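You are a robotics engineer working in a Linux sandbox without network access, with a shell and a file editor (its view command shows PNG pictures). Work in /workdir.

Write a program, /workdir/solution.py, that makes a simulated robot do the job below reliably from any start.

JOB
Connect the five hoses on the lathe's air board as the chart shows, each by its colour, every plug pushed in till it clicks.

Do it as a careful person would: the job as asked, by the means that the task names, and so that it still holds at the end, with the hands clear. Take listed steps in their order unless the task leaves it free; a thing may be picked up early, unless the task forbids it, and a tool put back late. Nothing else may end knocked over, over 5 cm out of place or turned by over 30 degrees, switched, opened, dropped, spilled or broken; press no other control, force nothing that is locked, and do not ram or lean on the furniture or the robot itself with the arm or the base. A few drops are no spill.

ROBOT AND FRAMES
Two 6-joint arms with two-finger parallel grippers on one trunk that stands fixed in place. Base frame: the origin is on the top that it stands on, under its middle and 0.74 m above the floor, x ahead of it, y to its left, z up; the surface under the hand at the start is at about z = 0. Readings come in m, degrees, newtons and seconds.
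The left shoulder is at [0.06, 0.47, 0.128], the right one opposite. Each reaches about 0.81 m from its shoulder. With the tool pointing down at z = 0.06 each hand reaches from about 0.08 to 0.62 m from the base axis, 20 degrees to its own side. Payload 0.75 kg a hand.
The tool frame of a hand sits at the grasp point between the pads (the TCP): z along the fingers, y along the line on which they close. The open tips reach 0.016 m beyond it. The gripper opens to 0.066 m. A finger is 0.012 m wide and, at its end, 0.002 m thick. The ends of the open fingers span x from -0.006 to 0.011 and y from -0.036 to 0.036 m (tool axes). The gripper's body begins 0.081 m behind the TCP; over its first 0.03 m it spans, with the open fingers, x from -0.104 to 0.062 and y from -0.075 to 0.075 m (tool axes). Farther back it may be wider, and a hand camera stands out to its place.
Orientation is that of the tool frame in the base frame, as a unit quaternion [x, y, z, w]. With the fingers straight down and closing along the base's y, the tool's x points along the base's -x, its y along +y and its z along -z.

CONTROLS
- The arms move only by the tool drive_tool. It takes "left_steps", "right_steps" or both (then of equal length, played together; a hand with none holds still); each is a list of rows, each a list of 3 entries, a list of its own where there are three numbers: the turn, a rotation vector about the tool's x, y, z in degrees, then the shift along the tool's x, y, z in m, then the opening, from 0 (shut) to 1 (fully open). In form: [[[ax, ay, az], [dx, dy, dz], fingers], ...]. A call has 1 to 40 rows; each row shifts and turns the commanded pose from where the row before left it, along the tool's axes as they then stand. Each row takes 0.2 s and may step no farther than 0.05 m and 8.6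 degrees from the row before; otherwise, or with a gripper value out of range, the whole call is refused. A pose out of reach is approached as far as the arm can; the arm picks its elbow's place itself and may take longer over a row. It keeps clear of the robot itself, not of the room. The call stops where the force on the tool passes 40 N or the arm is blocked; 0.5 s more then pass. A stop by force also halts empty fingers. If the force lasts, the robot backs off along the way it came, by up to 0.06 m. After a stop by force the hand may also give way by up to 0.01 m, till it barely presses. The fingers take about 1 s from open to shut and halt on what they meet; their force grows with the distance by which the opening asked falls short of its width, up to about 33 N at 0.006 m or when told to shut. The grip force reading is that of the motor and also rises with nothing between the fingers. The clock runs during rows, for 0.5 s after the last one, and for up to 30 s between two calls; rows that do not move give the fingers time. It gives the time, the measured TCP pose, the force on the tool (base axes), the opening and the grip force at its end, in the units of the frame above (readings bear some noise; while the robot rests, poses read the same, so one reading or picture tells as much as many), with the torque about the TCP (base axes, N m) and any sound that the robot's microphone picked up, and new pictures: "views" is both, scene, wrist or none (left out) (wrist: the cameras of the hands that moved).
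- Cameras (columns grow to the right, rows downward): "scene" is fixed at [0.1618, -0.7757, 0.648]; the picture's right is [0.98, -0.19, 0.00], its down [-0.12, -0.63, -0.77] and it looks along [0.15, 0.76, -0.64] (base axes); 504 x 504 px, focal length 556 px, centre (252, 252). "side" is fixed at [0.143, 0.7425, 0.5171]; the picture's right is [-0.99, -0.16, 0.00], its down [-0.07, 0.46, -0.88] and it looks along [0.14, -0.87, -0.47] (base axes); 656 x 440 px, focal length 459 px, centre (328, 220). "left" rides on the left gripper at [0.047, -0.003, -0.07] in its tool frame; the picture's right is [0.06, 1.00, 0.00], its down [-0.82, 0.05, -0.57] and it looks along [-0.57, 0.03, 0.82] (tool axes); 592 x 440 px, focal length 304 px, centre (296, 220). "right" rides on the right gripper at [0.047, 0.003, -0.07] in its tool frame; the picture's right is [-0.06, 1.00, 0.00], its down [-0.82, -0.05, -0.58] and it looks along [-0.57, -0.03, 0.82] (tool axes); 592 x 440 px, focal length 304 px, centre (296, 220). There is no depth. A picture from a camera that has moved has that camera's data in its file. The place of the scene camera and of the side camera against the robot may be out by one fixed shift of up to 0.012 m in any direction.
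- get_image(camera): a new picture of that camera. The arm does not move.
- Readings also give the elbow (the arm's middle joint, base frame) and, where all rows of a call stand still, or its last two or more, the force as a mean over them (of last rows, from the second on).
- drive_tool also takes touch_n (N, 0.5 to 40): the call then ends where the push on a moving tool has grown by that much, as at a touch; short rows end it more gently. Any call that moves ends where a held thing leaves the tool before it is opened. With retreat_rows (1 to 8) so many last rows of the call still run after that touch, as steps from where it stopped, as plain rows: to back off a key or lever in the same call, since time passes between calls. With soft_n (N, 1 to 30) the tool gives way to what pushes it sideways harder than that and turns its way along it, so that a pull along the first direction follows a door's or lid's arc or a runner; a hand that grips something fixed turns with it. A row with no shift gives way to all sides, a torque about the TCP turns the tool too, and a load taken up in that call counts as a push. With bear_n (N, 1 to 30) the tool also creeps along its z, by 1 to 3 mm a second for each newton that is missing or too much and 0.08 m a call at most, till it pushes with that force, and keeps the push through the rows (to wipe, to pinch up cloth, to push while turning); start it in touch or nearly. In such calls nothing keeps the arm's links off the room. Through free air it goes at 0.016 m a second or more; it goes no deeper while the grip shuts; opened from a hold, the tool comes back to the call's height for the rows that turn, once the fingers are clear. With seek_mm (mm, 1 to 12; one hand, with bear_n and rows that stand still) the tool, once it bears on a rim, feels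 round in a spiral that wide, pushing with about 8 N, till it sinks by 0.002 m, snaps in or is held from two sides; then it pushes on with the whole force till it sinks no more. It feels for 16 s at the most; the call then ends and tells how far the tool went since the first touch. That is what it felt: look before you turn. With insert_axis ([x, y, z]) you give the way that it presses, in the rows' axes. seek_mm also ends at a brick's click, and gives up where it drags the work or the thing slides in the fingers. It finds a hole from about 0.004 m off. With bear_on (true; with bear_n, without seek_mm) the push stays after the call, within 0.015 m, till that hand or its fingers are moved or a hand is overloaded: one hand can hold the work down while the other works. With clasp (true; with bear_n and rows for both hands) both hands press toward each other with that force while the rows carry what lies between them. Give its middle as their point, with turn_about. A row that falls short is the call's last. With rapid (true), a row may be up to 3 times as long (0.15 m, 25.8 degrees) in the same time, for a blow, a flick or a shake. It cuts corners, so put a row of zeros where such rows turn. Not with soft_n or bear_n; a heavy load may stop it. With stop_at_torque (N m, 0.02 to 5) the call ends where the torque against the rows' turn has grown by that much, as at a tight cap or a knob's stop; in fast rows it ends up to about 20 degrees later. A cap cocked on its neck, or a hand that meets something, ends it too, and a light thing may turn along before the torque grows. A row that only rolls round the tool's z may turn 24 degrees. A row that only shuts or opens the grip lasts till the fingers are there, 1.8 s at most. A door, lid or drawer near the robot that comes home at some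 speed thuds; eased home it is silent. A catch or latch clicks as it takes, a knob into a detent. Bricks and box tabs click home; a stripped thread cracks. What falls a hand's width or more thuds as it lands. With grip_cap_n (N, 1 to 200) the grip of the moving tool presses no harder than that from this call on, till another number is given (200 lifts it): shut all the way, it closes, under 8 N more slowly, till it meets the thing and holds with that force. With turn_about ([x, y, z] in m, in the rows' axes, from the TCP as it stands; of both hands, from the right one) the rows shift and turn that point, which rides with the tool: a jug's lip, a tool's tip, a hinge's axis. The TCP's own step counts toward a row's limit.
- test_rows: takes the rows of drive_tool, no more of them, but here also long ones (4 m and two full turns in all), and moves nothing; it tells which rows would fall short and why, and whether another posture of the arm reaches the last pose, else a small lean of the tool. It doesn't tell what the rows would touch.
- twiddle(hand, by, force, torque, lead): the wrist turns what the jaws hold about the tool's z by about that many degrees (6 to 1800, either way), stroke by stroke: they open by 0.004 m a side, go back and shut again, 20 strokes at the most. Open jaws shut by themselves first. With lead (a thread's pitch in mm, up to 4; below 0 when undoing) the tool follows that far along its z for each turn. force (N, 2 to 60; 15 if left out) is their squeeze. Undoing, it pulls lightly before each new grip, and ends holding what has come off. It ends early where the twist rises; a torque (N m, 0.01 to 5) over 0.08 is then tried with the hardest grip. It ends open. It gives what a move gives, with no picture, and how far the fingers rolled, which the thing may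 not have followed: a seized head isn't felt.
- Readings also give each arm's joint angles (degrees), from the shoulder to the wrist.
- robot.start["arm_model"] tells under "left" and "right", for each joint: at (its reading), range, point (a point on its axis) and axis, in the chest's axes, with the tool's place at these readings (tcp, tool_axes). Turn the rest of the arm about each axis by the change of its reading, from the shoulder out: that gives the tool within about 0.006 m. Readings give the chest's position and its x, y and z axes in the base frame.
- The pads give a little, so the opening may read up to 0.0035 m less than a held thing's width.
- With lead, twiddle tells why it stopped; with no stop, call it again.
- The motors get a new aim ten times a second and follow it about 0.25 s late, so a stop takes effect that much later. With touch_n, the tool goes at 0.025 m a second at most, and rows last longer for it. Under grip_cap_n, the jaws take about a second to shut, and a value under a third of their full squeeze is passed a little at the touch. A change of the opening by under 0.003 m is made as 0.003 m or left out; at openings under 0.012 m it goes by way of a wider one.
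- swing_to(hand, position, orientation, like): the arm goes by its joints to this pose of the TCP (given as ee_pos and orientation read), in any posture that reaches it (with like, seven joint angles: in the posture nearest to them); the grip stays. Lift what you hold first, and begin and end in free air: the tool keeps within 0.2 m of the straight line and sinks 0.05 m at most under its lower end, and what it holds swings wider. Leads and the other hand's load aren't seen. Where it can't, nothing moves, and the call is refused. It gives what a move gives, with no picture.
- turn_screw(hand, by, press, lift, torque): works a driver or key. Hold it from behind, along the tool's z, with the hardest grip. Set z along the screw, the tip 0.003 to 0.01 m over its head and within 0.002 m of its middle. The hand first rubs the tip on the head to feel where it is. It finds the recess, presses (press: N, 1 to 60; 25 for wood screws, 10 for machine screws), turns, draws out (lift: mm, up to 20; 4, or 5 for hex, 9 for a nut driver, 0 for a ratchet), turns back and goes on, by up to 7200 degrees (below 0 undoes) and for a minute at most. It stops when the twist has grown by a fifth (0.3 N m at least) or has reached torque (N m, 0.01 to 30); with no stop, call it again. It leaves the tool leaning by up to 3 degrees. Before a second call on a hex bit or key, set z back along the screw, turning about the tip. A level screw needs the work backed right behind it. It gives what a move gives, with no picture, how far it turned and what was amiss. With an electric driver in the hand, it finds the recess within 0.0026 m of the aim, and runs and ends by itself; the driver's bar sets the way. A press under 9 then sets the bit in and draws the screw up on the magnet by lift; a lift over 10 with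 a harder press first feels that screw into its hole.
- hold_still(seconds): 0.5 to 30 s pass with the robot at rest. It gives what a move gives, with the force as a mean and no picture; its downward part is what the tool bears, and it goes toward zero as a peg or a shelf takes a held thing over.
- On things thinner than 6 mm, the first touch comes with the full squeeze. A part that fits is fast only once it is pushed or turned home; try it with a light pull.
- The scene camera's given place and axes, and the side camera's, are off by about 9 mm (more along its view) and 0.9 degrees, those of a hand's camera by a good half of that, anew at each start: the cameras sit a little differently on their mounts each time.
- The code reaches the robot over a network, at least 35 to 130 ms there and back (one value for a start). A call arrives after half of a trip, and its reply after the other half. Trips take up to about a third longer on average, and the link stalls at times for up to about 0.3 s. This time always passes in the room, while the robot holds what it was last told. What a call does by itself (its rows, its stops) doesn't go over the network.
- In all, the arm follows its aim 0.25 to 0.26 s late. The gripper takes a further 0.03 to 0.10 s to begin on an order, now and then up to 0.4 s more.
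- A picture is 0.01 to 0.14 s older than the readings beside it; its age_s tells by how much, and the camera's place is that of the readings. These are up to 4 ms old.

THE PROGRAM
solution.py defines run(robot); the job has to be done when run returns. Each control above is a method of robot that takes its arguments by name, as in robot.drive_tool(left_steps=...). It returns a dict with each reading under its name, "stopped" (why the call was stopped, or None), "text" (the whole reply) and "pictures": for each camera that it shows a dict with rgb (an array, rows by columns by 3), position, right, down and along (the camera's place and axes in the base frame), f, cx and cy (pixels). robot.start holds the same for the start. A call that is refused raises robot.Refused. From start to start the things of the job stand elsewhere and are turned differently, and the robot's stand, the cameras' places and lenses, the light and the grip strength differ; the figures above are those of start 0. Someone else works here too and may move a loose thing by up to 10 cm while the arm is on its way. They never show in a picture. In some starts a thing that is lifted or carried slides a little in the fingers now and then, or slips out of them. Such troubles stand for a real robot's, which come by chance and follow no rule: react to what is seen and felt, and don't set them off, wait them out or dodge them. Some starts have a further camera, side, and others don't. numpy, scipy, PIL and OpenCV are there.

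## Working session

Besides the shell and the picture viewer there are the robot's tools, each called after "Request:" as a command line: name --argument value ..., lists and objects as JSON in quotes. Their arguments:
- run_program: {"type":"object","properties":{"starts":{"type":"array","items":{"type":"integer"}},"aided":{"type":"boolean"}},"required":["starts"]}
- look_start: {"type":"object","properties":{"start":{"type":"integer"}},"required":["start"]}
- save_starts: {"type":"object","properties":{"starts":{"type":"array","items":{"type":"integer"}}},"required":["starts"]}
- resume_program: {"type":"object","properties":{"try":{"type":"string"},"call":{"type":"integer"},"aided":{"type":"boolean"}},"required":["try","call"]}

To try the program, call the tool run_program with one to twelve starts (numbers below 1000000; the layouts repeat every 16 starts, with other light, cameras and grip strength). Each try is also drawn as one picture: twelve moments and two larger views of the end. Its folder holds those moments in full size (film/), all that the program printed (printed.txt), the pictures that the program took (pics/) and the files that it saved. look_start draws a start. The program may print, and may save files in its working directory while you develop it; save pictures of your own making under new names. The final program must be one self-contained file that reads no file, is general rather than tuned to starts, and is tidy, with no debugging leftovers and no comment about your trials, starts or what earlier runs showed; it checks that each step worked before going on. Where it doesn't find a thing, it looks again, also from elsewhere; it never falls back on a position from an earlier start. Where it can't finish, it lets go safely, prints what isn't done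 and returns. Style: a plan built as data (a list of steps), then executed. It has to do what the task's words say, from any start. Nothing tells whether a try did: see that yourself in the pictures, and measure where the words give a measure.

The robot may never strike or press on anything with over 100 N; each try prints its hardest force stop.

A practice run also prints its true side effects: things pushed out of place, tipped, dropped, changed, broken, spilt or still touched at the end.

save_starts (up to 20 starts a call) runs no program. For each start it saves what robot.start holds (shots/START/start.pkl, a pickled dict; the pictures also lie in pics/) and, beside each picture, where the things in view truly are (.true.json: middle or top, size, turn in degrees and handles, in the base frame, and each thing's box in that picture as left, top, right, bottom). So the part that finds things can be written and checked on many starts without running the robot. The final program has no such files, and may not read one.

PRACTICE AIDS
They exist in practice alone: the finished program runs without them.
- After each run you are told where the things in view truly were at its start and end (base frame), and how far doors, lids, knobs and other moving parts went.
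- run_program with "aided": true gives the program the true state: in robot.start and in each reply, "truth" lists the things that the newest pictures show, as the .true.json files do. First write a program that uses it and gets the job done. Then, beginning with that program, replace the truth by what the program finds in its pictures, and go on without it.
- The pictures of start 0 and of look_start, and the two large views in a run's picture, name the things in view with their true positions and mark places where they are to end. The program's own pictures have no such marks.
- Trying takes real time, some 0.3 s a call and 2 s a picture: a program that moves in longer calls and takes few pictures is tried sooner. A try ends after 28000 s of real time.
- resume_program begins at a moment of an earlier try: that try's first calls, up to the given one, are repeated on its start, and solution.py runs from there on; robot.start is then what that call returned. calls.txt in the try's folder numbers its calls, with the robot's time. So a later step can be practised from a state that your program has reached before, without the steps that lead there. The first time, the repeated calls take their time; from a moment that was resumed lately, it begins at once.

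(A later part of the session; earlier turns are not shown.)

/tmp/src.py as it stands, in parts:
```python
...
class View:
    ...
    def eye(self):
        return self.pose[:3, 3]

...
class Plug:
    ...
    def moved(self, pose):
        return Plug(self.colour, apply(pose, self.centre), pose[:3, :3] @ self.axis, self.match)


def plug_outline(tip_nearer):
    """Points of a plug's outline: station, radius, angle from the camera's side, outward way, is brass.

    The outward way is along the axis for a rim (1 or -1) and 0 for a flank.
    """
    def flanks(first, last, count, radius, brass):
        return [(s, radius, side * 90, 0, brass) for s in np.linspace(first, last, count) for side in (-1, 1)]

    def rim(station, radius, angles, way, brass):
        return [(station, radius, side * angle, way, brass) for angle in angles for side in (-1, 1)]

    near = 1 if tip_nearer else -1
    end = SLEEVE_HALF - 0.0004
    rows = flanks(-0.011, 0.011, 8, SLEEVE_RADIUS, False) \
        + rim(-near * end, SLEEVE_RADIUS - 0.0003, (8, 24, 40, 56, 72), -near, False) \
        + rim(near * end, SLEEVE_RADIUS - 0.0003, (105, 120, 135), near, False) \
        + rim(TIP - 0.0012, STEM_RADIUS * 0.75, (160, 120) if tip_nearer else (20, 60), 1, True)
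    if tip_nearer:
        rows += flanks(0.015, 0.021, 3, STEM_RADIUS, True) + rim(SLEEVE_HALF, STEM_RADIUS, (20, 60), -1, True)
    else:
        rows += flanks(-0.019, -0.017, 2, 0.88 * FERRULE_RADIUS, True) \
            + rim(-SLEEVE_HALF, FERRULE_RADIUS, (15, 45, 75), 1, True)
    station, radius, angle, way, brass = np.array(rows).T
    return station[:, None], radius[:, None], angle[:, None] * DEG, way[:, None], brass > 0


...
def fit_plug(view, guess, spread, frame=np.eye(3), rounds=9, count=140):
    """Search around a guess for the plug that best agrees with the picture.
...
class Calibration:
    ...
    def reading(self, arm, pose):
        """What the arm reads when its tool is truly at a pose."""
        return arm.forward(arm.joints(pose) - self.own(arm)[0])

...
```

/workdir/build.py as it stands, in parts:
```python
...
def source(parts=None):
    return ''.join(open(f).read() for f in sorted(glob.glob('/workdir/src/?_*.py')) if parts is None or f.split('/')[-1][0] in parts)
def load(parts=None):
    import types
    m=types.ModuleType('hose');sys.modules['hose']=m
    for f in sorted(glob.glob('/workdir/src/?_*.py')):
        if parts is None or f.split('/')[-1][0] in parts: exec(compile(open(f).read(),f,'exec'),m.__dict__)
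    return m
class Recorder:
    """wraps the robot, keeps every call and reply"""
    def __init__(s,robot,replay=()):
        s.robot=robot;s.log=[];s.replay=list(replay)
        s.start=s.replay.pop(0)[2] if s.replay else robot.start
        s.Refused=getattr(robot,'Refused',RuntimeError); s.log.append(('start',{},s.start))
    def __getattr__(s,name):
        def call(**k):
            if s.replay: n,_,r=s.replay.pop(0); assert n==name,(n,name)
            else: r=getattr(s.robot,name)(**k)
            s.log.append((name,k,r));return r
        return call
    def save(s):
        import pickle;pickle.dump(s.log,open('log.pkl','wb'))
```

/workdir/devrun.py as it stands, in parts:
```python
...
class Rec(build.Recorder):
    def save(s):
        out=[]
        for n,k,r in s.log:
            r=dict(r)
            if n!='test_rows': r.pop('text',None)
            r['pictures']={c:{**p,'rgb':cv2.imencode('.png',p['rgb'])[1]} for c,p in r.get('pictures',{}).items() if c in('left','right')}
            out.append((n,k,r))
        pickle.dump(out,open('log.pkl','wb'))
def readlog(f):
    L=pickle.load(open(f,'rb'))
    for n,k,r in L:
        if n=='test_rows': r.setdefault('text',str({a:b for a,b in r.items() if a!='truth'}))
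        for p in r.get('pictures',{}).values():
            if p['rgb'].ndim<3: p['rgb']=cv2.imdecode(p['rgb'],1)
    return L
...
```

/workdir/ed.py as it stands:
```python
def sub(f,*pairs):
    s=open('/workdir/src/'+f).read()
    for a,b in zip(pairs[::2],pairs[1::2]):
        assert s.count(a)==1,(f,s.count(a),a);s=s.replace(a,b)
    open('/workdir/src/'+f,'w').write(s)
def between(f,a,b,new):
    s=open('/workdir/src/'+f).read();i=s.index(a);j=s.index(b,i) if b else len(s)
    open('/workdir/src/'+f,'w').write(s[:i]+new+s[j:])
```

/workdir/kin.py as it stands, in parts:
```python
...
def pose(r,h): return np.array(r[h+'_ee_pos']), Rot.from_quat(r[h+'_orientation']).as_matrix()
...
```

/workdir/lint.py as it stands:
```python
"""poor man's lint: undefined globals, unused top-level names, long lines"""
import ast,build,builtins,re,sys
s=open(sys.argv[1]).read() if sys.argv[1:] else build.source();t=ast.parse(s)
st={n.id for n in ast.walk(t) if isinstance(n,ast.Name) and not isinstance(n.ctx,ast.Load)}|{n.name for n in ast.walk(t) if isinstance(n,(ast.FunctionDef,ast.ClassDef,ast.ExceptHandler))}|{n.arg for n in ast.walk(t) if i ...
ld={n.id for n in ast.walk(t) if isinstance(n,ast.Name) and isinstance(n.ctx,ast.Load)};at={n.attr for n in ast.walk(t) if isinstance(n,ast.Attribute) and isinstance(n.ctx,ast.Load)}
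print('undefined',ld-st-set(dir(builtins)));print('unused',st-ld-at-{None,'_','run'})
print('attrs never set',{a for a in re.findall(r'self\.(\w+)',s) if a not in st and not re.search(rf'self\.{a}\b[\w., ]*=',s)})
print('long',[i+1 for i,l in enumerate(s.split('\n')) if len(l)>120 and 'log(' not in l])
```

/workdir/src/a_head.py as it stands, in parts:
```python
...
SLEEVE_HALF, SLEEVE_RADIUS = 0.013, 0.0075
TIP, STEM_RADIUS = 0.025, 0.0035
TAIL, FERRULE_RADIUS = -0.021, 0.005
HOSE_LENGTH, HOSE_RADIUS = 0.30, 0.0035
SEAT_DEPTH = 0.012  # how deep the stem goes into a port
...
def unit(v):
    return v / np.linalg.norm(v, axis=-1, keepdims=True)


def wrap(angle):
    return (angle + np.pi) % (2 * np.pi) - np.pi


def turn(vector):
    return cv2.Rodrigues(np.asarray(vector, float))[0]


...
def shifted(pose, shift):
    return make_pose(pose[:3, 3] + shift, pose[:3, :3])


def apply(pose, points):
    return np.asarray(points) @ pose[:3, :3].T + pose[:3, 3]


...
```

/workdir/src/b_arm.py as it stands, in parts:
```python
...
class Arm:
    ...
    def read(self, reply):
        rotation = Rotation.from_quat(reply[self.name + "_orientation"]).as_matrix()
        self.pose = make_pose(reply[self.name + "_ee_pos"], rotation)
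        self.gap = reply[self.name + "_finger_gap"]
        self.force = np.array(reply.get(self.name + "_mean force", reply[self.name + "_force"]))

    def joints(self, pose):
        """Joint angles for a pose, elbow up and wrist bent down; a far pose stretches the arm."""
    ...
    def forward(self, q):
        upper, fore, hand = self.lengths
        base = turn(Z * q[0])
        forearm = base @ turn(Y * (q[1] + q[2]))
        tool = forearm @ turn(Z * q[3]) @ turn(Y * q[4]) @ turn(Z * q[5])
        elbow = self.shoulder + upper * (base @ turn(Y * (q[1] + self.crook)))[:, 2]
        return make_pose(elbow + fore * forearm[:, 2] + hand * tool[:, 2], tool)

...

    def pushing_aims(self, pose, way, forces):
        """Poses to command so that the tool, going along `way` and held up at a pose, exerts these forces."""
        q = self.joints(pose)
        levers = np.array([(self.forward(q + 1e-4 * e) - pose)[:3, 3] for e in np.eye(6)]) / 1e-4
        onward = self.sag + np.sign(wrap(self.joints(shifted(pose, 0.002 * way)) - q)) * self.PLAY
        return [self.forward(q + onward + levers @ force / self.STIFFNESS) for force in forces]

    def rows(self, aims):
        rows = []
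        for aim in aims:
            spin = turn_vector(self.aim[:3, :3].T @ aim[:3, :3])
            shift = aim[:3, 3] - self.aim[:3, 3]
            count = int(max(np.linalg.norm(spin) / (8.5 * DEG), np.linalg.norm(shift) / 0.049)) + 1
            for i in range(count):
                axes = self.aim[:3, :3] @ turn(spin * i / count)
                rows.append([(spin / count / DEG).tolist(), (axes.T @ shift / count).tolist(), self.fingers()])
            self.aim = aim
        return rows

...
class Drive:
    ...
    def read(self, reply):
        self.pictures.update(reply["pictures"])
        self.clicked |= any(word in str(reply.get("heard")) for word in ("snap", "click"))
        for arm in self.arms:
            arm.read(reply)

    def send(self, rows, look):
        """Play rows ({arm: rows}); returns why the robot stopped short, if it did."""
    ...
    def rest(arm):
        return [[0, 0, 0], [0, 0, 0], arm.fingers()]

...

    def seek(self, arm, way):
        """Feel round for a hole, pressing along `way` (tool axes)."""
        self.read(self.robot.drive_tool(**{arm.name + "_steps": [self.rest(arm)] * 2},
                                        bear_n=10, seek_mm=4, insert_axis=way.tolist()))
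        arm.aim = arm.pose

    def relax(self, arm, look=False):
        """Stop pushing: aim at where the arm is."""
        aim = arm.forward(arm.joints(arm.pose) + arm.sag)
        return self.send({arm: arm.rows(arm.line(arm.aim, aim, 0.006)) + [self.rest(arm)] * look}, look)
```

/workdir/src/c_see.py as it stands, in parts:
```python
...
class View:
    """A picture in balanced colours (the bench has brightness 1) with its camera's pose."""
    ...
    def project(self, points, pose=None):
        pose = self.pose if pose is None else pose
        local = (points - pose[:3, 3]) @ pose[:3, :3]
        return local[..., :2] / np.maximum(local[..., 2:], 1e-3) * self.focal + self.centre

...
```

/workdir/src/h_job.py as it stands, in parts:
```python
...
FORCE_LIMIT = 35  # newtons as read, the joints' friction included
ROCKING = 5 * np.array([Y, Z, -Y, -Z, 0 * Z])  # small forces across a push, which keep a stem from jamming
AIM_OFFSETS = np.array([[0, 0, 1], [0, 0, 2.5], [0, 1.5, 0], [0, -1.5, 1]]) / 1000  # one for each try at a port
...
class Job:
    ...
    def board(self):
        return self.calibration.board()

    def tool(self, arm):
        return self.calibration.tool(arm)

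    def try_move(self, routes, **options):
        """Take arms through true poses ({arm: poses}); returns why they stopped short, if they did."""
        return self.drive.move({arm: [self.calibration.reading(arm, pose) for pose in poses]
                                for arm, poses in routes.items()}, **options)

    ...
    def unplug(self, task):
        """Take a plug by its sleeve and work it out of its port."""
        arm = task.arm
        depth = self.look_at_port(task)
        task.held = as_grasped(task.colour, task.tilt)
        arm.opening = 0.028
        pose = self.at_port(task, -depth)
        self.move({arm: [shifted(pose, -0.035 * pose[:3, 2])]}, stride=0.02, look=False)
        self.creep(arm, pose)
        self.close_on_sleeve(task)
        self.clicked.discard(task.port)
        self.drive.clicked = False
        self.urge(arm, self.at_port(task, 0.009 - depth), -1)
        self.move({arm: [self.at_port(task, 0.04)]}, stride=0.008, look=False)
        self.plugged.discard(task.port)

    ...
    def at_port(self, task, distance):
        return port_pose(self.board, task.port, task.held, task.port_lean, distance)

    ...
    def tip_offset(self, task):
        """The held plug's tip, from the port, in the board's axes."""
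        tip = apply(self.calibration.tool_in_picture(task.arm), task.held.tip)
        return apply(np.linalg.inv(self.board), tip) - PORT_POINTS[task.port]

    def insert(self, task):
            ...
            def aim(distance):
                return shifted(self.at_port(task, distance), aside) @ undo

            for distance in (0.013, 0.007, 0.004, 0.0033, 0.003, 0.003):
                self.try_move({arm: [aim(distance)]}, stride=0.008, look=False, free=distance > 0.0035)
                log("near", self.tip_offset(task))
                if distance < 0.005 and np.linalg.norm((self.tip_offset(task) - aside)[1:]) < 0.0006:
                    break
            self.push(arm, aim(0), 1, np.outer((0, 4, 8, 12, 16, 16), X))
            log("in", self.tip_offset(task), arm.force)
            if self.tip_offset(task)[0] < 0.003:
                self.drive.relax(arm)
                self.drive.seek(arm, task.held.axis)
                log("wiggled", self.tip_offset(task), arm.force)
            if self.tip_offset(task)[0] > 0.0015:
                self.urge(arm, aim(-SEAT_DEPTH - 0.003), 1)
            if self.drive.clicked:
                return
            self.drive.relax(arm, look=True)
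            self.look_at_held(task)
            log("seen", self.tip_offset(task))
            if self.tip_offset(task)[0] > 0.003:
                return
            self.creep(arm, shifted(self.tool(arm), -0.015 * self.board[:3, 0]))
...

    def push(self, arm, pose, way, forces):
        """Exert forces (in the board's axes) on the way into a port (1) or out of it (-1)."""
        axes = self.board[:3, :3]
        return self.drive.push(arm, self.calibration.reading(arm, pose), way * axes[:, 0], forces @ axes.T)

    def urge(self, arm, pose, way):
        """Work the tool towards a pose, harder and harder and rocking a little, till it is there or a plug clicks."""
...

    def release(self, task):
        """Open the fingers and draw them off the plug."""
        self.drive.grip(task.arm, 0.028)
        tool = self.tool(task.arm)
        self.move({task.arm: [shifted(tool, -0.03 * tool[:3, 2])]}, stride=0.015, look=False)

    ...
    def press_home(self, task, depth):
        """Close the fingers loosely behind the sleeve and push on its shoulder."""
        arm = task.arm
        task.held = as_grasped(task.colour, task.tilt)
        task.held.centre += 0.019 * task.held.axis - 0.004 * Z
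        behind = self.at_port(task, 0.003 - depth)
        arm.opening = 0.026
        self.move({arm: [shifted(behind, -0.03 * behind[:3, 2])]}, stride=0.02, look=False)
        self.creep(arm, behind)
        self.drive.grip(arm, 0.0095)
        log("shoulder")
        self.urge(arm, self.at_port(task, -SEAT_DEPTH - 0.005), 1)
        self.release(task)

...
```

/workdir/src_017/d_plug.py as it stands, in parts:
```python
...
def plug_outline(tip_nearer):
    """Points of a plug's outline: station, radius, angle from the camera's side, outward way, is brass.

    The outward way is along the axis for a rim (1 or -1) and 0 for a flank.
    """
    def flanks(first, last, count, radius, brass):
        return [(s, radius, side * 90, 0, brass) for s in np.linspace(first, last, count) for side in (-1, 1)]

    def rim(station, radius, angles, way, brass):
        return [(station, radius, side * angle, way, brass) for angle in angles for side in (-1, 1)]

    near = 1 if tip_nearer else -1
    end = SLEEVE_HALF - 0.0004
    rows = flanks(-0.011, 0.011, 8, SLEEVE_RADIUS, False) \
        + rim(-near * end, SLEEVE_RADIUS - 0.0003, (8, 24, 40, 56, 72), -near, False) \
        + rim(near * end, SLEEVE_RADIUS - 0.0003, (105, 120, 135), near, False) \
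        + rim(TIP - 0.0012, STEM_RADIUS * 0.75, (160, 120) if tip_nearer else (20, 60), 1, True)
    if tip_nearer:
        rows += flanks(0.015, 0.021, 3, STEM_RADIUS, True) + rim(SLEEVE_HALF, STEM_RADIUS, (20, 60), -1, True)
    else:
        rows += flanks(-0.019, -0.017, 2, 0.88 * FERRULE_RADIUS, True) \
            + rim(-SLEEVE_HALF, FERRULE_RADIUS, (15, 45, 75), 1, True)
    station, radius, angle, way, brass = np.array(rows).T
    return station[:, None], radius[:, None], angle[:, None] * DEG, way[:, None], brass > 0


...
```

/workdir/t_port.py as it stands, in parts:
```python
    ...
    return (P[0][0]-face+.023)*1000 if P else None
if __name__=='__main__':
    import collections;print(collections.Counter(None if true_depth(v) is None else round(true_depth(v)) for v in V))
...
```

```bash
cd /workdir && cat > t_bias2.py <<'E'
import sys,pickle,numpy as np,build
H=build.load();np.set_printoptions(precision=1,suppress=True)
for d,face in (('022_start14',.43),('022_start2',.33),('022_start9',.38)):
    O=pickle.load(open(f'runs/{d}/held.pkl','rb'));E=[]
    for o in O:
        if o['kind']!='align': continue
        c,a,mt=o['held'];T=np.linalg.inv(o['board'])@o['tool']
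        c=H.apply(T,c);a=T[:3,:3]@a
        tc=np.array(o['truth']['centre'])-[face,-.06,0];tp=o['truth']['tilt']-90
        ep=np.arcsin(a[2])/H.DEG
        ec=c+.002*a
        tipz=(tc[2]+.023*np.sin(tp*H.DEG))
        E.append([*(ec-tc)*1000,ep-tp,((c+.025*a)[2]-tipz)*1000,o['arm']=='left'])
    E=np.array(E)
    for k in(0,1): print(d,'left' if k else 'right',(E[:,5]==k).sum(),'est-true centre,pitch,tipz',E[E[:,5]==k].mean(0)[:5],'sd',E[E[:,5]==k].std(0)[:5])
    b=O[-1]['board'];print(b[:3,3]*1000,np.arctan2(b[1,0],b[0,0])/H.DEG)
E
python3 t_bias2.py
```

```text
022_start14 right 10 est-true centre,pitch,tipz [-1.4 -0.2  0.4  3.3  1.7] sd [1.1 0.3 0.5 0.8 0.6]
022_start14 left 9 est-true centre,pitch,tipz [-0.6 -0.5  0.1  2.8  1.3] sd [0.8 0.3 0.7 0.5 0.6]
[431.8 -62.3   0. ] -0.6376003357331169
022_start2 right 7 est-true centre,pitch,tipz [-0.8  0.1  0.2  2.7  1.3] sd [1.  0.3 0.4 0.2 0.4]
022_start2 left 6 est-true centre,pitch,tipz [-1.6 -0.4  0.5  2.9  1.6] sd [0.4 0.4 0.4 0.6 0.6]
[327.5 -57.6   0. ] 0.31811867269576716
022_start9 right 8 est-true centre,pitch,tipz [-0.4  0.2  0.3  2.5  1.3] sd [0.4 0.2 0.2 0.7 0.3]
022_start9 left 5 est-true centre,pitch,tipz [ 0.2 -0.1  0.4  1.6  1.1] sd [0.8 0.3 0.7 0.7 0.4]
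[375.3 -61.3   0. ] -0.2031401705714027
```

```bash
cd /workdir && cat > z.py <<'E'
import sys,pickle,numpy as np,build,cv2
H=build.load();tiles=[]
for d in('022_start2','022_start9'):
  O=[o for o in pickle.load(open(f'runs/{d}/held.pkl','rb')) if o['kind']=='align']
  for o in (O[0],O[5],O[-1]):
    v=H.View(o['pic'],o['mount'],o['gain'],shaded=True);c,a,_=o['held']
    S=5;p0=v.project(c[None]+.008*a)[0];x0,y0=int(p0[0]-45),int(p0[1]-70)
    im=cv2.resize(o['pic']['rgb'][y0:y0+140,x0:x0+90],None,fx=S,fy=S,interpolation=cv2.INTER_CUBIC)
    im=(255*(im/255.)**.7).astype(np.uint8)
    for ax,col in((a,(255,0,255)),(H.turn(H.Y*2.7*H.DEG)@a,(0,255,255))):
        st,r,an,way,br=H.plug_outline(False)
        side=H.unit(np.cross(ax,v.eye-c));up=np.cross(side,ax)
        P=c+st*ax+r*(np.cos(an)*up+np.sin(an)*side)
        for p in v.project(P): cv2.circle(im,(int((p[0]-x0+.5)*S),int((p[1]-y0+.5)*S)),2,col,-1)
    tiles.append(im)
cv2.imwrite('v/t.png',np.vstack([np.hstack(tiles[:3]),np.hstack(tiles[3:])])[...,::-1])
E
python3 z.py
```

```text
(no output)
```

View /workdir/v/t.png

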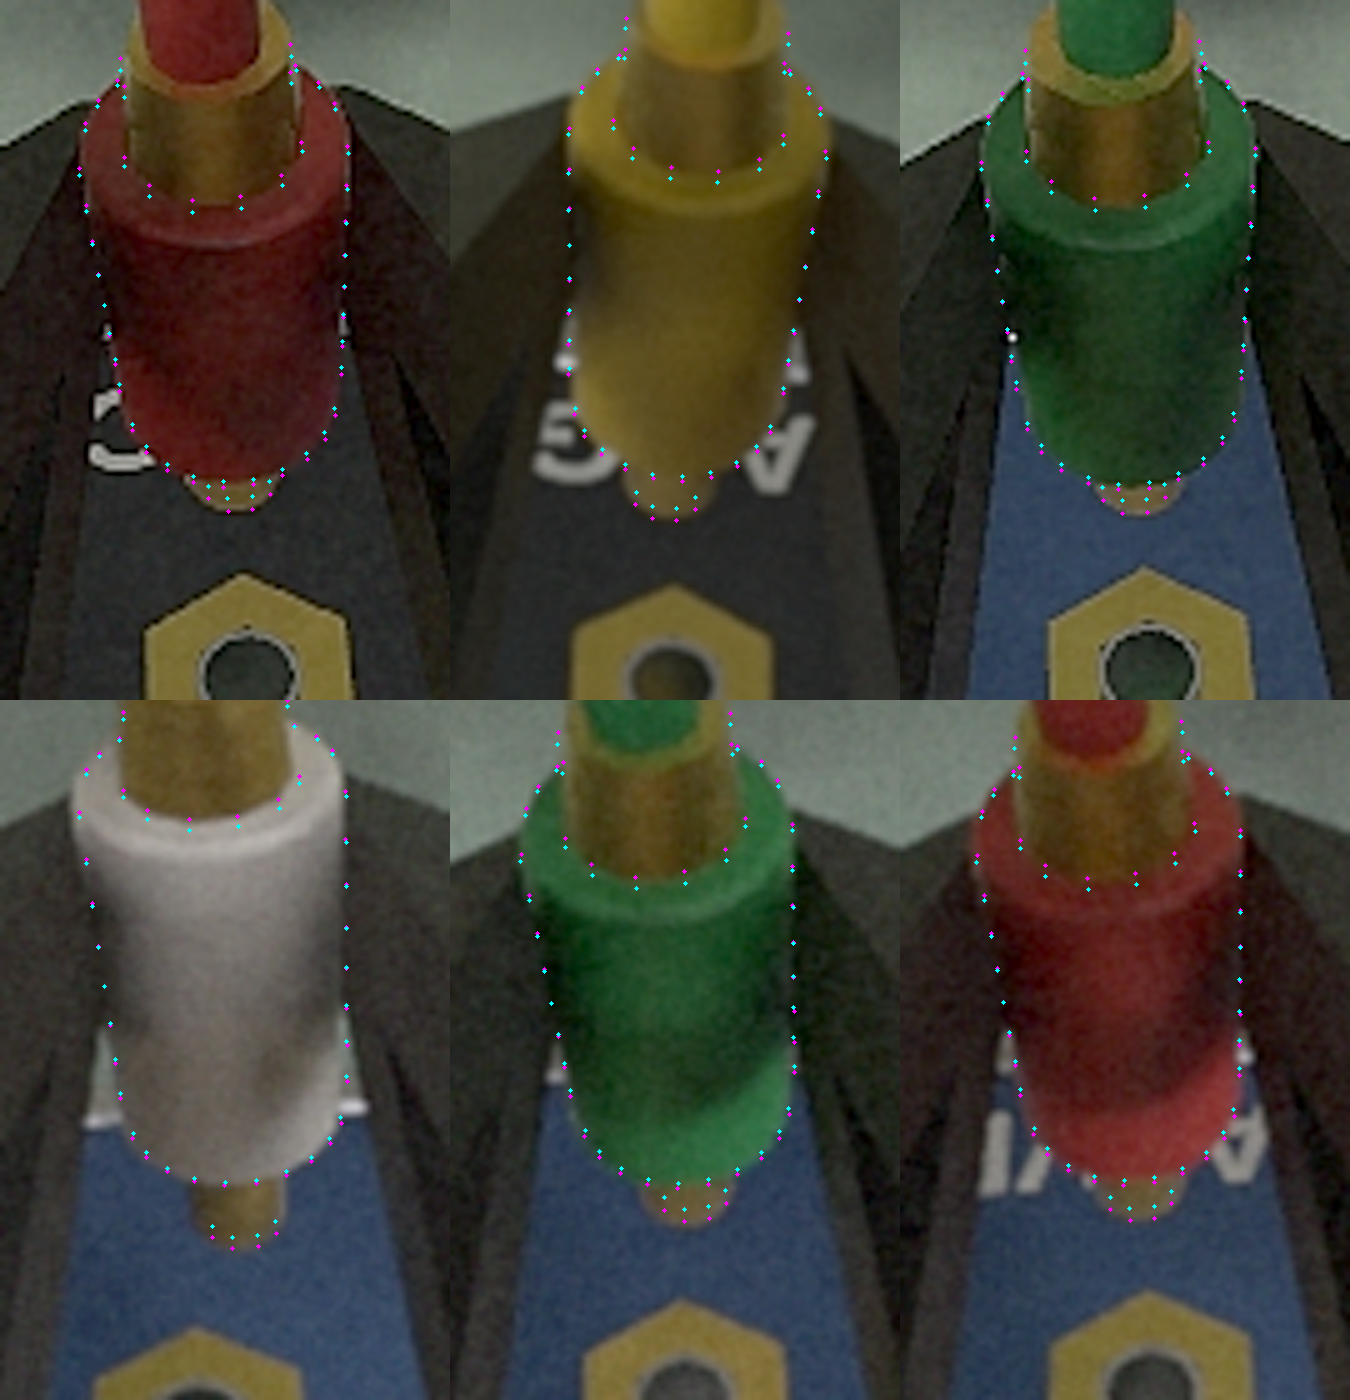

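```bash
cd /workdir && cat > t_bias3.py <<'E'
import sys,pickle,numpy as np,build,re
np.set_printoptions(precision=2,suppress=True)
src=build.source('abcd')
data=[(o,face) for d,face in (('022_start14',.43),('022_start2',.33),('022_start9',.38)) for o in pickle.load(open(f'runs/{d}/held.pkl','rb')) if o['kind']=='align']
def test(*subs):
    import types;H=types.ModuleType('hose');sys.modules['hose']=H;s=src
    for a,b in zip(subs[::2],subs[1::2]): assert a in s,a;s=s.replace(a,b)
    exec(s,H.__dict__);E=[]
    for o,face in data:
        v=H.View(o['pic'],o['mount'],o['gain'],shaded=True);c,a,_=o['held'];p=H.Plug(o['colour'],c,H.turn(H.Y*1.5*H.DEG)@a)
        for _ in range(2): p=H.fit_plug(v,p,np.array([.003,.0006,.002,0,3*H.DEG,1.5*H.DEG]),np.array([p.axis,H.Y,np.cross(p.axis,H.Y)]).T,rounds=12,count=200)
        q=p.moved(np.linalg.inv(o['board'])@o['tool'])
        tc=np.array(o['truth']['centre'])-[face,-.06,0];tp=o['truth']['tilt']-90
        E.append([*(q.centre+.002*q.axis-tc)*1000,np.arcsin(q.axis[2])/H.DEG-tp,(q.tip[2]-tc[2]-.023*np.sin(tp*H.DEG))*1000,p.match*10])
    E=np.array(E);print(subs[1::2],E.mean(0),E.std(0),flush=True)
T="TIP - 0.0012, STEM_RADIUS * 0.75"
if __name__=='__main__':
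  for a in sys.argv[1:]: test(*eval(a))
E
export OMP_NUM_THREADS=1; time (python3 t_bias3.py "()" "(T,'TIP - 0.0002, STEM_RADIUS * 0.75')" "(T,'TIP, STEM_RADIUS * 0.85')" & python3 t_bias3.py "(T,'TIP + 0.0008, STEM_RADIUS * 0.75')" "(T,'TIP - 0.0005, STEM_RADIUS')" "(T,'TIP, STEM_RADIUS')"; wait)
```

```text
('TIP + 0.0008, STEM_RADIUS * 0.75',) [-1.16 -0.15  0.36  0.98  0.75  5.85] [0.92 0.39 0.56 0.81 0.51 0.38]
() [-0.69 -0.15  0.23  2.81  1.35  5.87] [0.99 0.39 0.56 0.84 0.54 0.37]
('TIP - 0.0005, STEM_RADIUS',) [-1.17 -0.14  0.35  0.87  0.7   5.81] [0.93 0.4  0.55 0.83 0.48 0.38]
('TIP - 0.0002, STEM_RADIUS * 0.75',) [-0.94 -0.15  0.31  1.89  1.07  5.89] [0.96 0.39 0.57 0.78 0.54 0.38]
('TIP, STEM_RADIUS',) [-1.29 -0.13  0.38  0.44  0.56  5.77] [0.94 0.39 0.54 0.84 0.51 0.38]
('TIP, STEM_RADIUS * 0.85',) [-1.06 -0.15  0.31  1.21  0.8   5.86] [0.94 0.39 0.55 0.8  0.49 0.38]
real	0m20.976s
user	0m40.479s
sys	0m0.868s
```

```bash
cd /workdir && export OMP_NUM_THREADS=1; A="'SLEEVE_HALF - 0.0004'"; B="'SLEEVE_RADIUS - 0.0003'"; F="'rim(-SLEEVE_HALF, FERRULE_RADIUS,'"; (python3 t_bias3.py "(T,'TIP, STEM_RADIUS',$A,'SLEEVE_HALF')" "(T,'TIP, STEM_RADIUS',$A,'SLEEVE_HALF',$B,'SLEEVE_RADIUS')" "(T,'TIP, STEM_RADIUS',$F,'rim(-SLEEVE_HALF, 0.9*FERRULE_RADIUS,')" "(T,'TIP, STEM_RADIUS*.85',$A,'SLEEVE_HALF',$F,'rim(-SLEEVE_HALF, 0.9*FERRULE_RADIUS,')" & python3 t_bias3.py "(T,'TIP, STEM_RADIUS*.85',$A,'SLEEVE_HALF')" "(T,'TIP, STEM_RADIUS*.85',$A,'SLEEVE_HALF',$B,'SLEEVE_RADIUS')" "(T,'TIP, STEM_RADIUS*.85',$A,'SLEEVE_HALF+.0005')" "(T,'TIP+.001, STEM_RADIUS*.85',$A,'SLEEVE_HALF+.0005',$F,'rim(-SLEEVE_HALF-.0005, 0.9*FERRULE_RADIUS,')"; wait)
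```

```text
('TIP, STEM_RADIUS*.85', 'SLEEVE_HALF') [-0.38 -0.13 -0.35  1.44  0.22  5.86] [1.03 0.37 0.62 0.84 0.55 0.37]
('TIP, STEM_RADIUS', 'SLEEVE_HALF') [-0.65 -0.12 -0.26  0.63 -0.01  5.8 ] [0.99 0.39 0.62 0.88 0.52 0.37]
('TIP, STEM_RADIUS*.85', 'SLEEVE_HALF', 'SLEEVE_RADIUS') [ 0.6  -0.09 -1.33  1.71 -0.64  5.87] [0.97 0.35 0.65 0.83 0.6  0.35]
('TIP, STEM_RADIUS', 'SLEEVE_HALF', 'SLEEVE_RADIUS') [ 0.46 -0.09 -1.34  0.96 -0.96  5.84] [0.95 0.35 0.65 0.79 0.59 0.36]
('TIP, STEM_RADIUS*.85', 'SLEEVE_HALF+.0005') [ 0.56 -0.1  -1.28  1.71 -0.59  5.82] [1.02 0.35 0.72 0.95 0.62 0.36]
('TIP, STEM_RADIUS', 'rim(-SLEEVE_HALF, 0.9*FERRULE_RADIUS,') [-1.42 -0.13  0.7  -0.55  0.47  5.81] [0.98 0.4  0.6  0.85 0.52 0.39]
('TIP+.001, STEM_RADIUS*.85', 'SLEEVE_HALF+.0005', 'rim(-SLEEVE_HALF-.0005, 0.9*FERRULE_RADIUS,') [-0.   -0.11 -0.53 -0.97 -0.92  5.88] [1.07 0.38 0.74 0.9  0.73 0.38]
('TIP, STEM_RADIUS*.85', 'SLEEVE_HALF', 'rim(-SLEEVE_HALF, 0.9*FERRULE_RADIUS,') [-0.52 -0.12 -0.04  0.45  0.14  5.88] [1.05 0.4  0.65 0.87 0.6  0.38]
```

```bash
cd /workdir && cp -r src src_022 && grep -n "FERRULE_RADIUS\|TAIL\|ROCKING\|self.push\|\.urge" src/*.py && python3 - <<'E'
from ed import *
sub('a_head.py','TAIL, FERRULE_RADIUS = -0.021, 0.005','FERRULE_RADIUS = 0.0044')
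sub('d_plug.py','    end = SLEEVE_HALF - 0.0004\n','','rim(-near * end,','rim(-near * SLEEVE_HALF,','rim(near * end,','rim(near * SLEEVE_HALF,',
 'rim(TIP - 0.0012, STEM_RADIUS * 0.75,','rim(TIP, 0.85 * STEM_RADIUS,','0.88 * FERRULE_RADIUS','FERRULE_RADIUS')
between('b_arm.py','    def pushing_aims(','    def rows(','''    def pushing_aim(self, pose, force):
        """The pose to command so that the tool, held up at a pose, exerts a force."""
        q = self.joints(pose)
        levers = np.array([(self.forward(q + 1e-4 * e) - pose)[:3, 3] for e in np.eye(6)]) / 1e-4
        onward = np.sign(wrap(self.joints(shifted(pose, 0.002 * unit(force))) - q)) * self.PLAY
        return self.forward(q + self.sag + onward + levers @ force / self.STIFFNESS)

''')
between('b_arm.py','    def push(','    def seek(','''    def push(self, arm, pose, force):
        """Exert a force where the tool is held up at a pose."""
        return self.send({arm: arm.rows([arm.pushing_aim(pose, force)]) + [self.rest(arm)] * 3}, False)

''')
between('h_job.py','ROCKING =','\n\ndef log','''PUSHES = np.arange(6, 36, 2.5)  # newtons, one after the other
AIM_OFFSETS = np.array([[0, 0, 0], [0, 0, 1.2], [0, 1.2, -0.6], [0, -1.2, -0.6]]) / 1000  # one for each try at a port
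''')
sub('h_job.py','self.urge(arm, self.at_port(task, 0.009 - depth), -1)','self.urge(arm, -0.009)',
'''            self.push(arm, aim(0), 1, np.outer((0, 4, 8, 12, 16, 16), X))
''','''            self.try_move({arm: [aim(-0.005)]}, stride=0.002, look=False, free=False)
''','''            if self.tip_offset(task)[0] < 0.003:
                self.drive.relax''','''            if self.tip_offset(task)[0] < 0.002:
                self.drive.relax''',
'self.urge(arm, aim(-SEAT_DEPTH - 0.003), 1)','self.urge(arm, SEAT_DEPTH + 0.004 - self.tip_offset(task)[0])',
'self.urge(arm, self.at_port(task, -SEAT_DEPTH - 0.005), 1)','self.urge(arm, SEAT_DEPTH + 0.008 - depth)')
between('h_job.py','    def push(','    def release(','''    def urge(self, arm, travel):
        """Push straight into the board (pull, if `travel` is negative), harder and harder, till a plug clicks."""
        way, start = np.sign(travel) * self.board[:3, 0], self.tool(arm)
        for force in PUSHES:
            gone = (self.tool(arm) - start)[:3, 3] @ way
            if self.drive.clicked or gone > abs(travel) or np.linalg.norm(arm.force) > FORCE_LIMIT:
                break
            stopped = self.drive.push(arm, self.calibration.reading(arm, shifted(start, gone * way)), force * way)
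            log("urge", float(force), arm.force, (self.tool(arm) - start)[:3, 3], arm.gap, self.drive.clicked, "STOP" * bool(stopped))
            if stopped:
                break
        self.drive.relax(arm)

''')
E
cat > mk.py <<'E'
"""solution.py = the src parts + a recorder that writes o.txt, log.pkl (needs no other file)"""
import build,sys,re
dev=open('/workdir/devrun.py').read()
rec=open('/workdir/build.py').read();rec=rec[rec.index('class Recorder'):]
extra=''.join(open(f).read() for f in sys.argv[1:])
src=build.source()
tail='\n\n'+rec+dev[dev.index('def fmt'):dev.index('def readlog')].replace('build.','')+'''
import pickle,traceback
'''+extra+'''
plain_run=run
def run(robot):
    global log
    R=Rec(robot);out=open('o.txt','w');open('src.py','w').write(SOURCE)
    def log(*w): print(len(R.log)-1,*map(fmt,w),file=out,flush=True)
    try: plain_run(R)
    except Exception: traceback.print_exc(file=out);out.flush();raise
    finally: R.save()
SOURCE='''+repr(src+extra)+'\n'
open('/workdir/solution.py','w').write(src+tail);compile(src+tail,'s','exec')
E
cat > st2.py <<'E'
import sys,glob,re,numpy as np
def vec(l,k=0): return np.array(list(map(float,re.findall(r'\(([^)]*)\)',l)[k].split())))
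for d in sorted(x for a in sys.argv[1:] for x in glob.glob(f'/workdir/runs/{a}*')):
    o='';T=[l for l in open(d+'/o.txt').read().split('\n') if len(l.split())>1];U=[]
    for l,nx in zip(T,T[1:]+['0 end']):
        w=l.split();f=lambda v:','.join('%.1f'%x for x in v)
        if w[1]=='task': o+=f'\n{w[0]} {w[2][0]}{w[3]}'
        elif w[1]=='in': o+=f' in({f(vec(l))})'
        elif w[1]=='wiggled': o+=f' W({f(vec(l))})'
        elif w[1]=='mode': o+=' M'+w[2]
        elif w[1]=='shoulder': o+=' SH'
        elif w[1]=='depth' : o+=' d%.1f'%(float(w[3])*1000)
        elif w[1]=='verify': break
        elif w[1]=='urge':
            U.append((float(w[2]),np.linalg.norm(vec(l)),vec(l,1)))
            if nx.split()[1]!='urge':
                o+=' ['+' '.join('%.1f'%u[2][0] for u in U[::-1][:1]+[] if 0)+' '.join('%.1f'%u[2][0] for u in (U[:-3][::3]+U[-3:]))+'] F%.0f/%.0f'%(U[-1][0],max(u[1] for u in U))+'C'*('True' in l)+'S'*('STOP' in l);U=[]
    print(d[14:],o)
E
python3 mk.py && python3 lint.py
```

```text
src/a_head.py:38:TAIL, FERRULE_RADIUS = -0.021, 0.005
src/d_plug.py:52:        rows += flanks(-0.019, -0.017, 2, 0.88 * FERRULE_RADIUS, True) \
src/d_plug.py:53:            + rim(-SLEEVE_HALF, FERRULE_RADIUS, (15, 45, 75), 1, True)
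src/h_job.py:9:ROCKING = 5 * np.array([Y, Z, -Y, -Z, 0 * Z])  # small forces across a push, which keep a stem from jamming
src/h_job.py:201:        self.urge(arm, self.at_port(task, 0.009 - depth), -1)
src/h_job.py:288:            self.push(arm, aim(0), 1, np.outer((0, 4, 8, 12, 16, 16), X))
src/h_job.py:295:                self.urge(arm, aim(-SEAT_DEPTH - 0.003), 1)
src/h_job.py:317:            stopped = self.push(arm, pose, way, way * force * X + ROCKING)
src/h_job.py:384:        self.urge(arm, self.at_port(task, -SEAT_DEPTH - 0.005), 1)
undefined set()
unused {'words', '__init__'}
attrs never set set()
long []
```

Request:
run_program --starts '[1,3,14]' --aided true

```text
start 1: the program ran to its end; ended at 1968 s after 1098 calls; force stops 31, the hardest at 60 N; side effects: none; picture: runs/024_start1/film.png
truly, at the start (base frame, m): blue hose middle [0.194, 0.101, 0.004]; blue hose plug middle [0.213, 0.271, 0.007], turned -125.0 degrees; blue hose plug middle [0.167, -0.068, 0.007], turned -126.0 degrees; yellow hose middle [0.233, 0.165, 0.006]; yellow hose plug middle [0.285, 0.328, 0.007], turned -131.0 degrees; yellow hose plug middle [0.157, 0.013, 0.008], turned 61.0 degrees; white hose middle [0.35, -0.12, 0.012]; white hose plug middle [0.392, 0.041, 0.008], turned 175.0 degrees; white hose plug middle [0.254, -0.256, 0.008], turned -43.0 degrees; red hose middle [0.308, -0.189, 0.004]; red hose plug middle [0.31, -0.018, 0.007], turned -130.0 degrees; red hose plug middle [0.306, -0.36, 0.007], turned -120.0 degrees; green hose middle [0.343, -0.307, 0.005]; green hose plug middle [0.351, -0.137, 0.007], turned 177.0 degrees; green hose plug middle [0.329, -0.478, 0.007], turned -6.0 degrees; hose chart middle [0.644,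 -0.06, 0.193], turned -90.0 degrees
truly, at the end (base frame, m): blue hose middle [0.345, 0.153, 0.05]; blue hose plug middle [0.419, 0.23, 0.046], turned 105.0 degrees; blue hose plug middle [0.419, 0.075, 0.045], turned -43.0 degrees; yellow hose middle [0.329, 0.107, 0.045]; yellow hose plug middle [0.35, 0.12, 0.048], turned 139.0 degrees; yellow hose plug middle [0.411, 0.031, 0.046], turned -112.0 degrees; white hose middle [0.328, -0.056, 0.036]; white hose plug middle [0.42, -0.025, 0.046], turned 92.0 degrees; white hose plug middle [0.42, -0.095, 0.046], turned 91.0 degrees; red hose middle [0.332, -0.21, 0.037]; red hose plug middle [0.419, -0.28, 0.046], turned 169.0 degrees; red hose plug middle [0.419, -0.145, 0.046], turned 105.0 degrees; green hose middle [0.334, -0.27, 0.04]; green hose plug middle [0.42, -0.35, 0.046], turned 95.0 degrees; green hose plug middle [0.42, -0.195, 0.046], turned 129.0 degrees; run capacitor middle [0.45, -0.735, 0.044], turned -90.0 degrees
Not done: the blue hose from OUT to SUPPLY.
Not done: the yellow hose from TEST to GAUGE.
Not done: the white hose from VALVE to P.
Not done: the red hose from A to CLOSE.
Not done: the green hose from B to OPEN.

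start 3: the program ran to its end; ended at 1046 s after 592 calls; force stops 1, the hardest at 40 N; side effects: none; picture: runs/024_start3/film.png
truly, at the start (base frame, m): blue hose middle [0.201, 0.141, 0.004]; blue hose plug middle [0.238, 0.308, 0.007], turned -140.0 degrees; blue hose plug middle [0.162, -0.026, 0.007], turned -127.0 degrees; yellow hose middle [0.371, 0.041, 0.004]; yellow hose plug middle [0.379, 0.212, 0.007], turned -123.0 degrees; yellow hose plug middle [0.364, -0.13, 0.007], turned -127.0 degrees; white hose middle [0.315, -0.05, 0.004]; white hose plug middle [0.327, 0.121, 0.007], turned -128.0 degrees; white hose plug middle [0.302, -0.22, 0.007], turned -126.0 degrees; red hose middle [0.227, -0.269, 0.004]; red hose plug middle [0.234, -0.098, 0.007], turned -131.0 degrees; red hose plug middle [0.22, -0.44, 0.007], turned -121.0 degrees; green hose middle [0.306, -0.319, 0.004]; green hose plug middle [0.274, -0.151, 0.007], turned -113.0 degrees; green hose plug middle [0.337, -0.487, 0.007], turned -111.0 degrees; hose chart middle [0.644, -0.06, 0.193], turned -90.0 degrees
truly, at the end (base frame, m): blue hose middle [0.334, 0.156, 0.039]; blue hose plug middle [0.42, 0.075, 0.046], turned 129.0 degrees; blue hose plug middle [0.419, 0.23, 0.046], turned -6.0 degrees; yellow hose middle [0.331, 0.091, 0.036]; yellow hose plug middle [0.419, 0.15, 0.046], turned -92.0 degrees; yellow hose plug middle [0.419, 0.025, 0.046], turned -91.0 degrees; white hose middle [0.329, -0.055, 0.033]; white hose plug middle [0.419, -0.095, 0.046], turned 123.0 degrees; white hose plug middle [0.419, -0.024, 0.045], turned 73.0 degrees; red hose middle [0.332, -0.21, 0.039]; red hose plug middle [0.42, -0.28, 0.046], turned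 -105.0 degrees; red hose plug middle [0.42, -0.145, 0.046], turned -90.0 degrees; green hose middle [0.335, -0.27, 0.036]; green hose plug middle [0.42, -0.35, 0.046], turned -116.0 degrees; green hose plug middle [0.419, -0.195, 0.046], turned -64.0 degrees; run capacitor middle [0.45, -0.735, 0.044], turned -90.0 degrees

start 14: the program ran to its end; ended at 1036 s after 517 calls; force stops 3, the hardest at 40 N; side effects: none; picture: runs/024_start14/film.png
truly, at the start (base frame, m): blue hose middle [0.127, 0.06, 0.004]; blue hose plug middle [0.069, 0.221, 0.007], turned -107.0 degrees; blue hose plug middle [0.184, -0.101, 0.007], turned -95.0 degrees; yellow hose middle [0.397, 0.142, 0.005]; yellow hose plug middle [0.407, 0.312, 0.007], turned 174.0 degrees; yellow hose plug middle [0.396, -0.029, 0.007], turned 2.0 degrees; white hose middle [0.376, -0.039, 0.004]; white hose plug middle [0.364, 0.131, 0.007], turned -125.0 degrees; white hose plug middle [0.391, -0.209, 0.007], turned -74.0 degrees; red hose middle [0.243, -0.274, 0.004]; red hose plug middle [0.242, -0.103, 0.007], turned -129.0 degrees; red hose plug middle [0.244, -0.445, 0.007], turned -119.0 degrees; green hose middle [0.375, -0.279, 0.01]; green hose plug middle [0.42, -0.115, 0.008], turned -14.0 degrees; green hose plug middle [0.335, -0.445, 0.007], turned 166.0 degrees; hose chart middle [0.644, -0.06, 0.193], turned -90.0 degrees
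truly, at the end (base frame, m): blue hose middle [0.333, 0.152, 0.042]; blue hose plug middle [0.419, 0.075, 0.046], turned 90.0 degrees; blue hose plug middle [0.419, 0.23, 0.046], turned 90.0 degrees; yellow hose middle [0.331, 0.091, 0.036]; yellow hose plug middle [0.419, 0.15, 0.046], turned -146.0 degrees; yellow hose plug middle [0.42, 0.025, 0.046], turned -102.0 degrees; white hose middle [0.329, -0.056, 0.037]; white hose plug middle [0.42, -0.095, 0.046], turned -100.0 degrees; white hose plug middle [0.42, -0.025, 0.046], turned 105.0 degrees; red hose middle [0.331, -0.209, 0.042]; red hose plug middle [0.419, -0.28, 0.046], turned -95.0 degrees; red hose plug middle [0.419, -0.145, 0.047], turned -140.0 degrees; green hose middle [0.335, -0.272, 0.038]; green hose plug middle [0.42, -0.195, 0.046], turned -89.0 degrees; green hose plug middle [0.42, -0.35, 0.046], turned -90.0 degrees; black filter knob middle [0.1, 0.71, 0.159], turned -90.0 degrees
```

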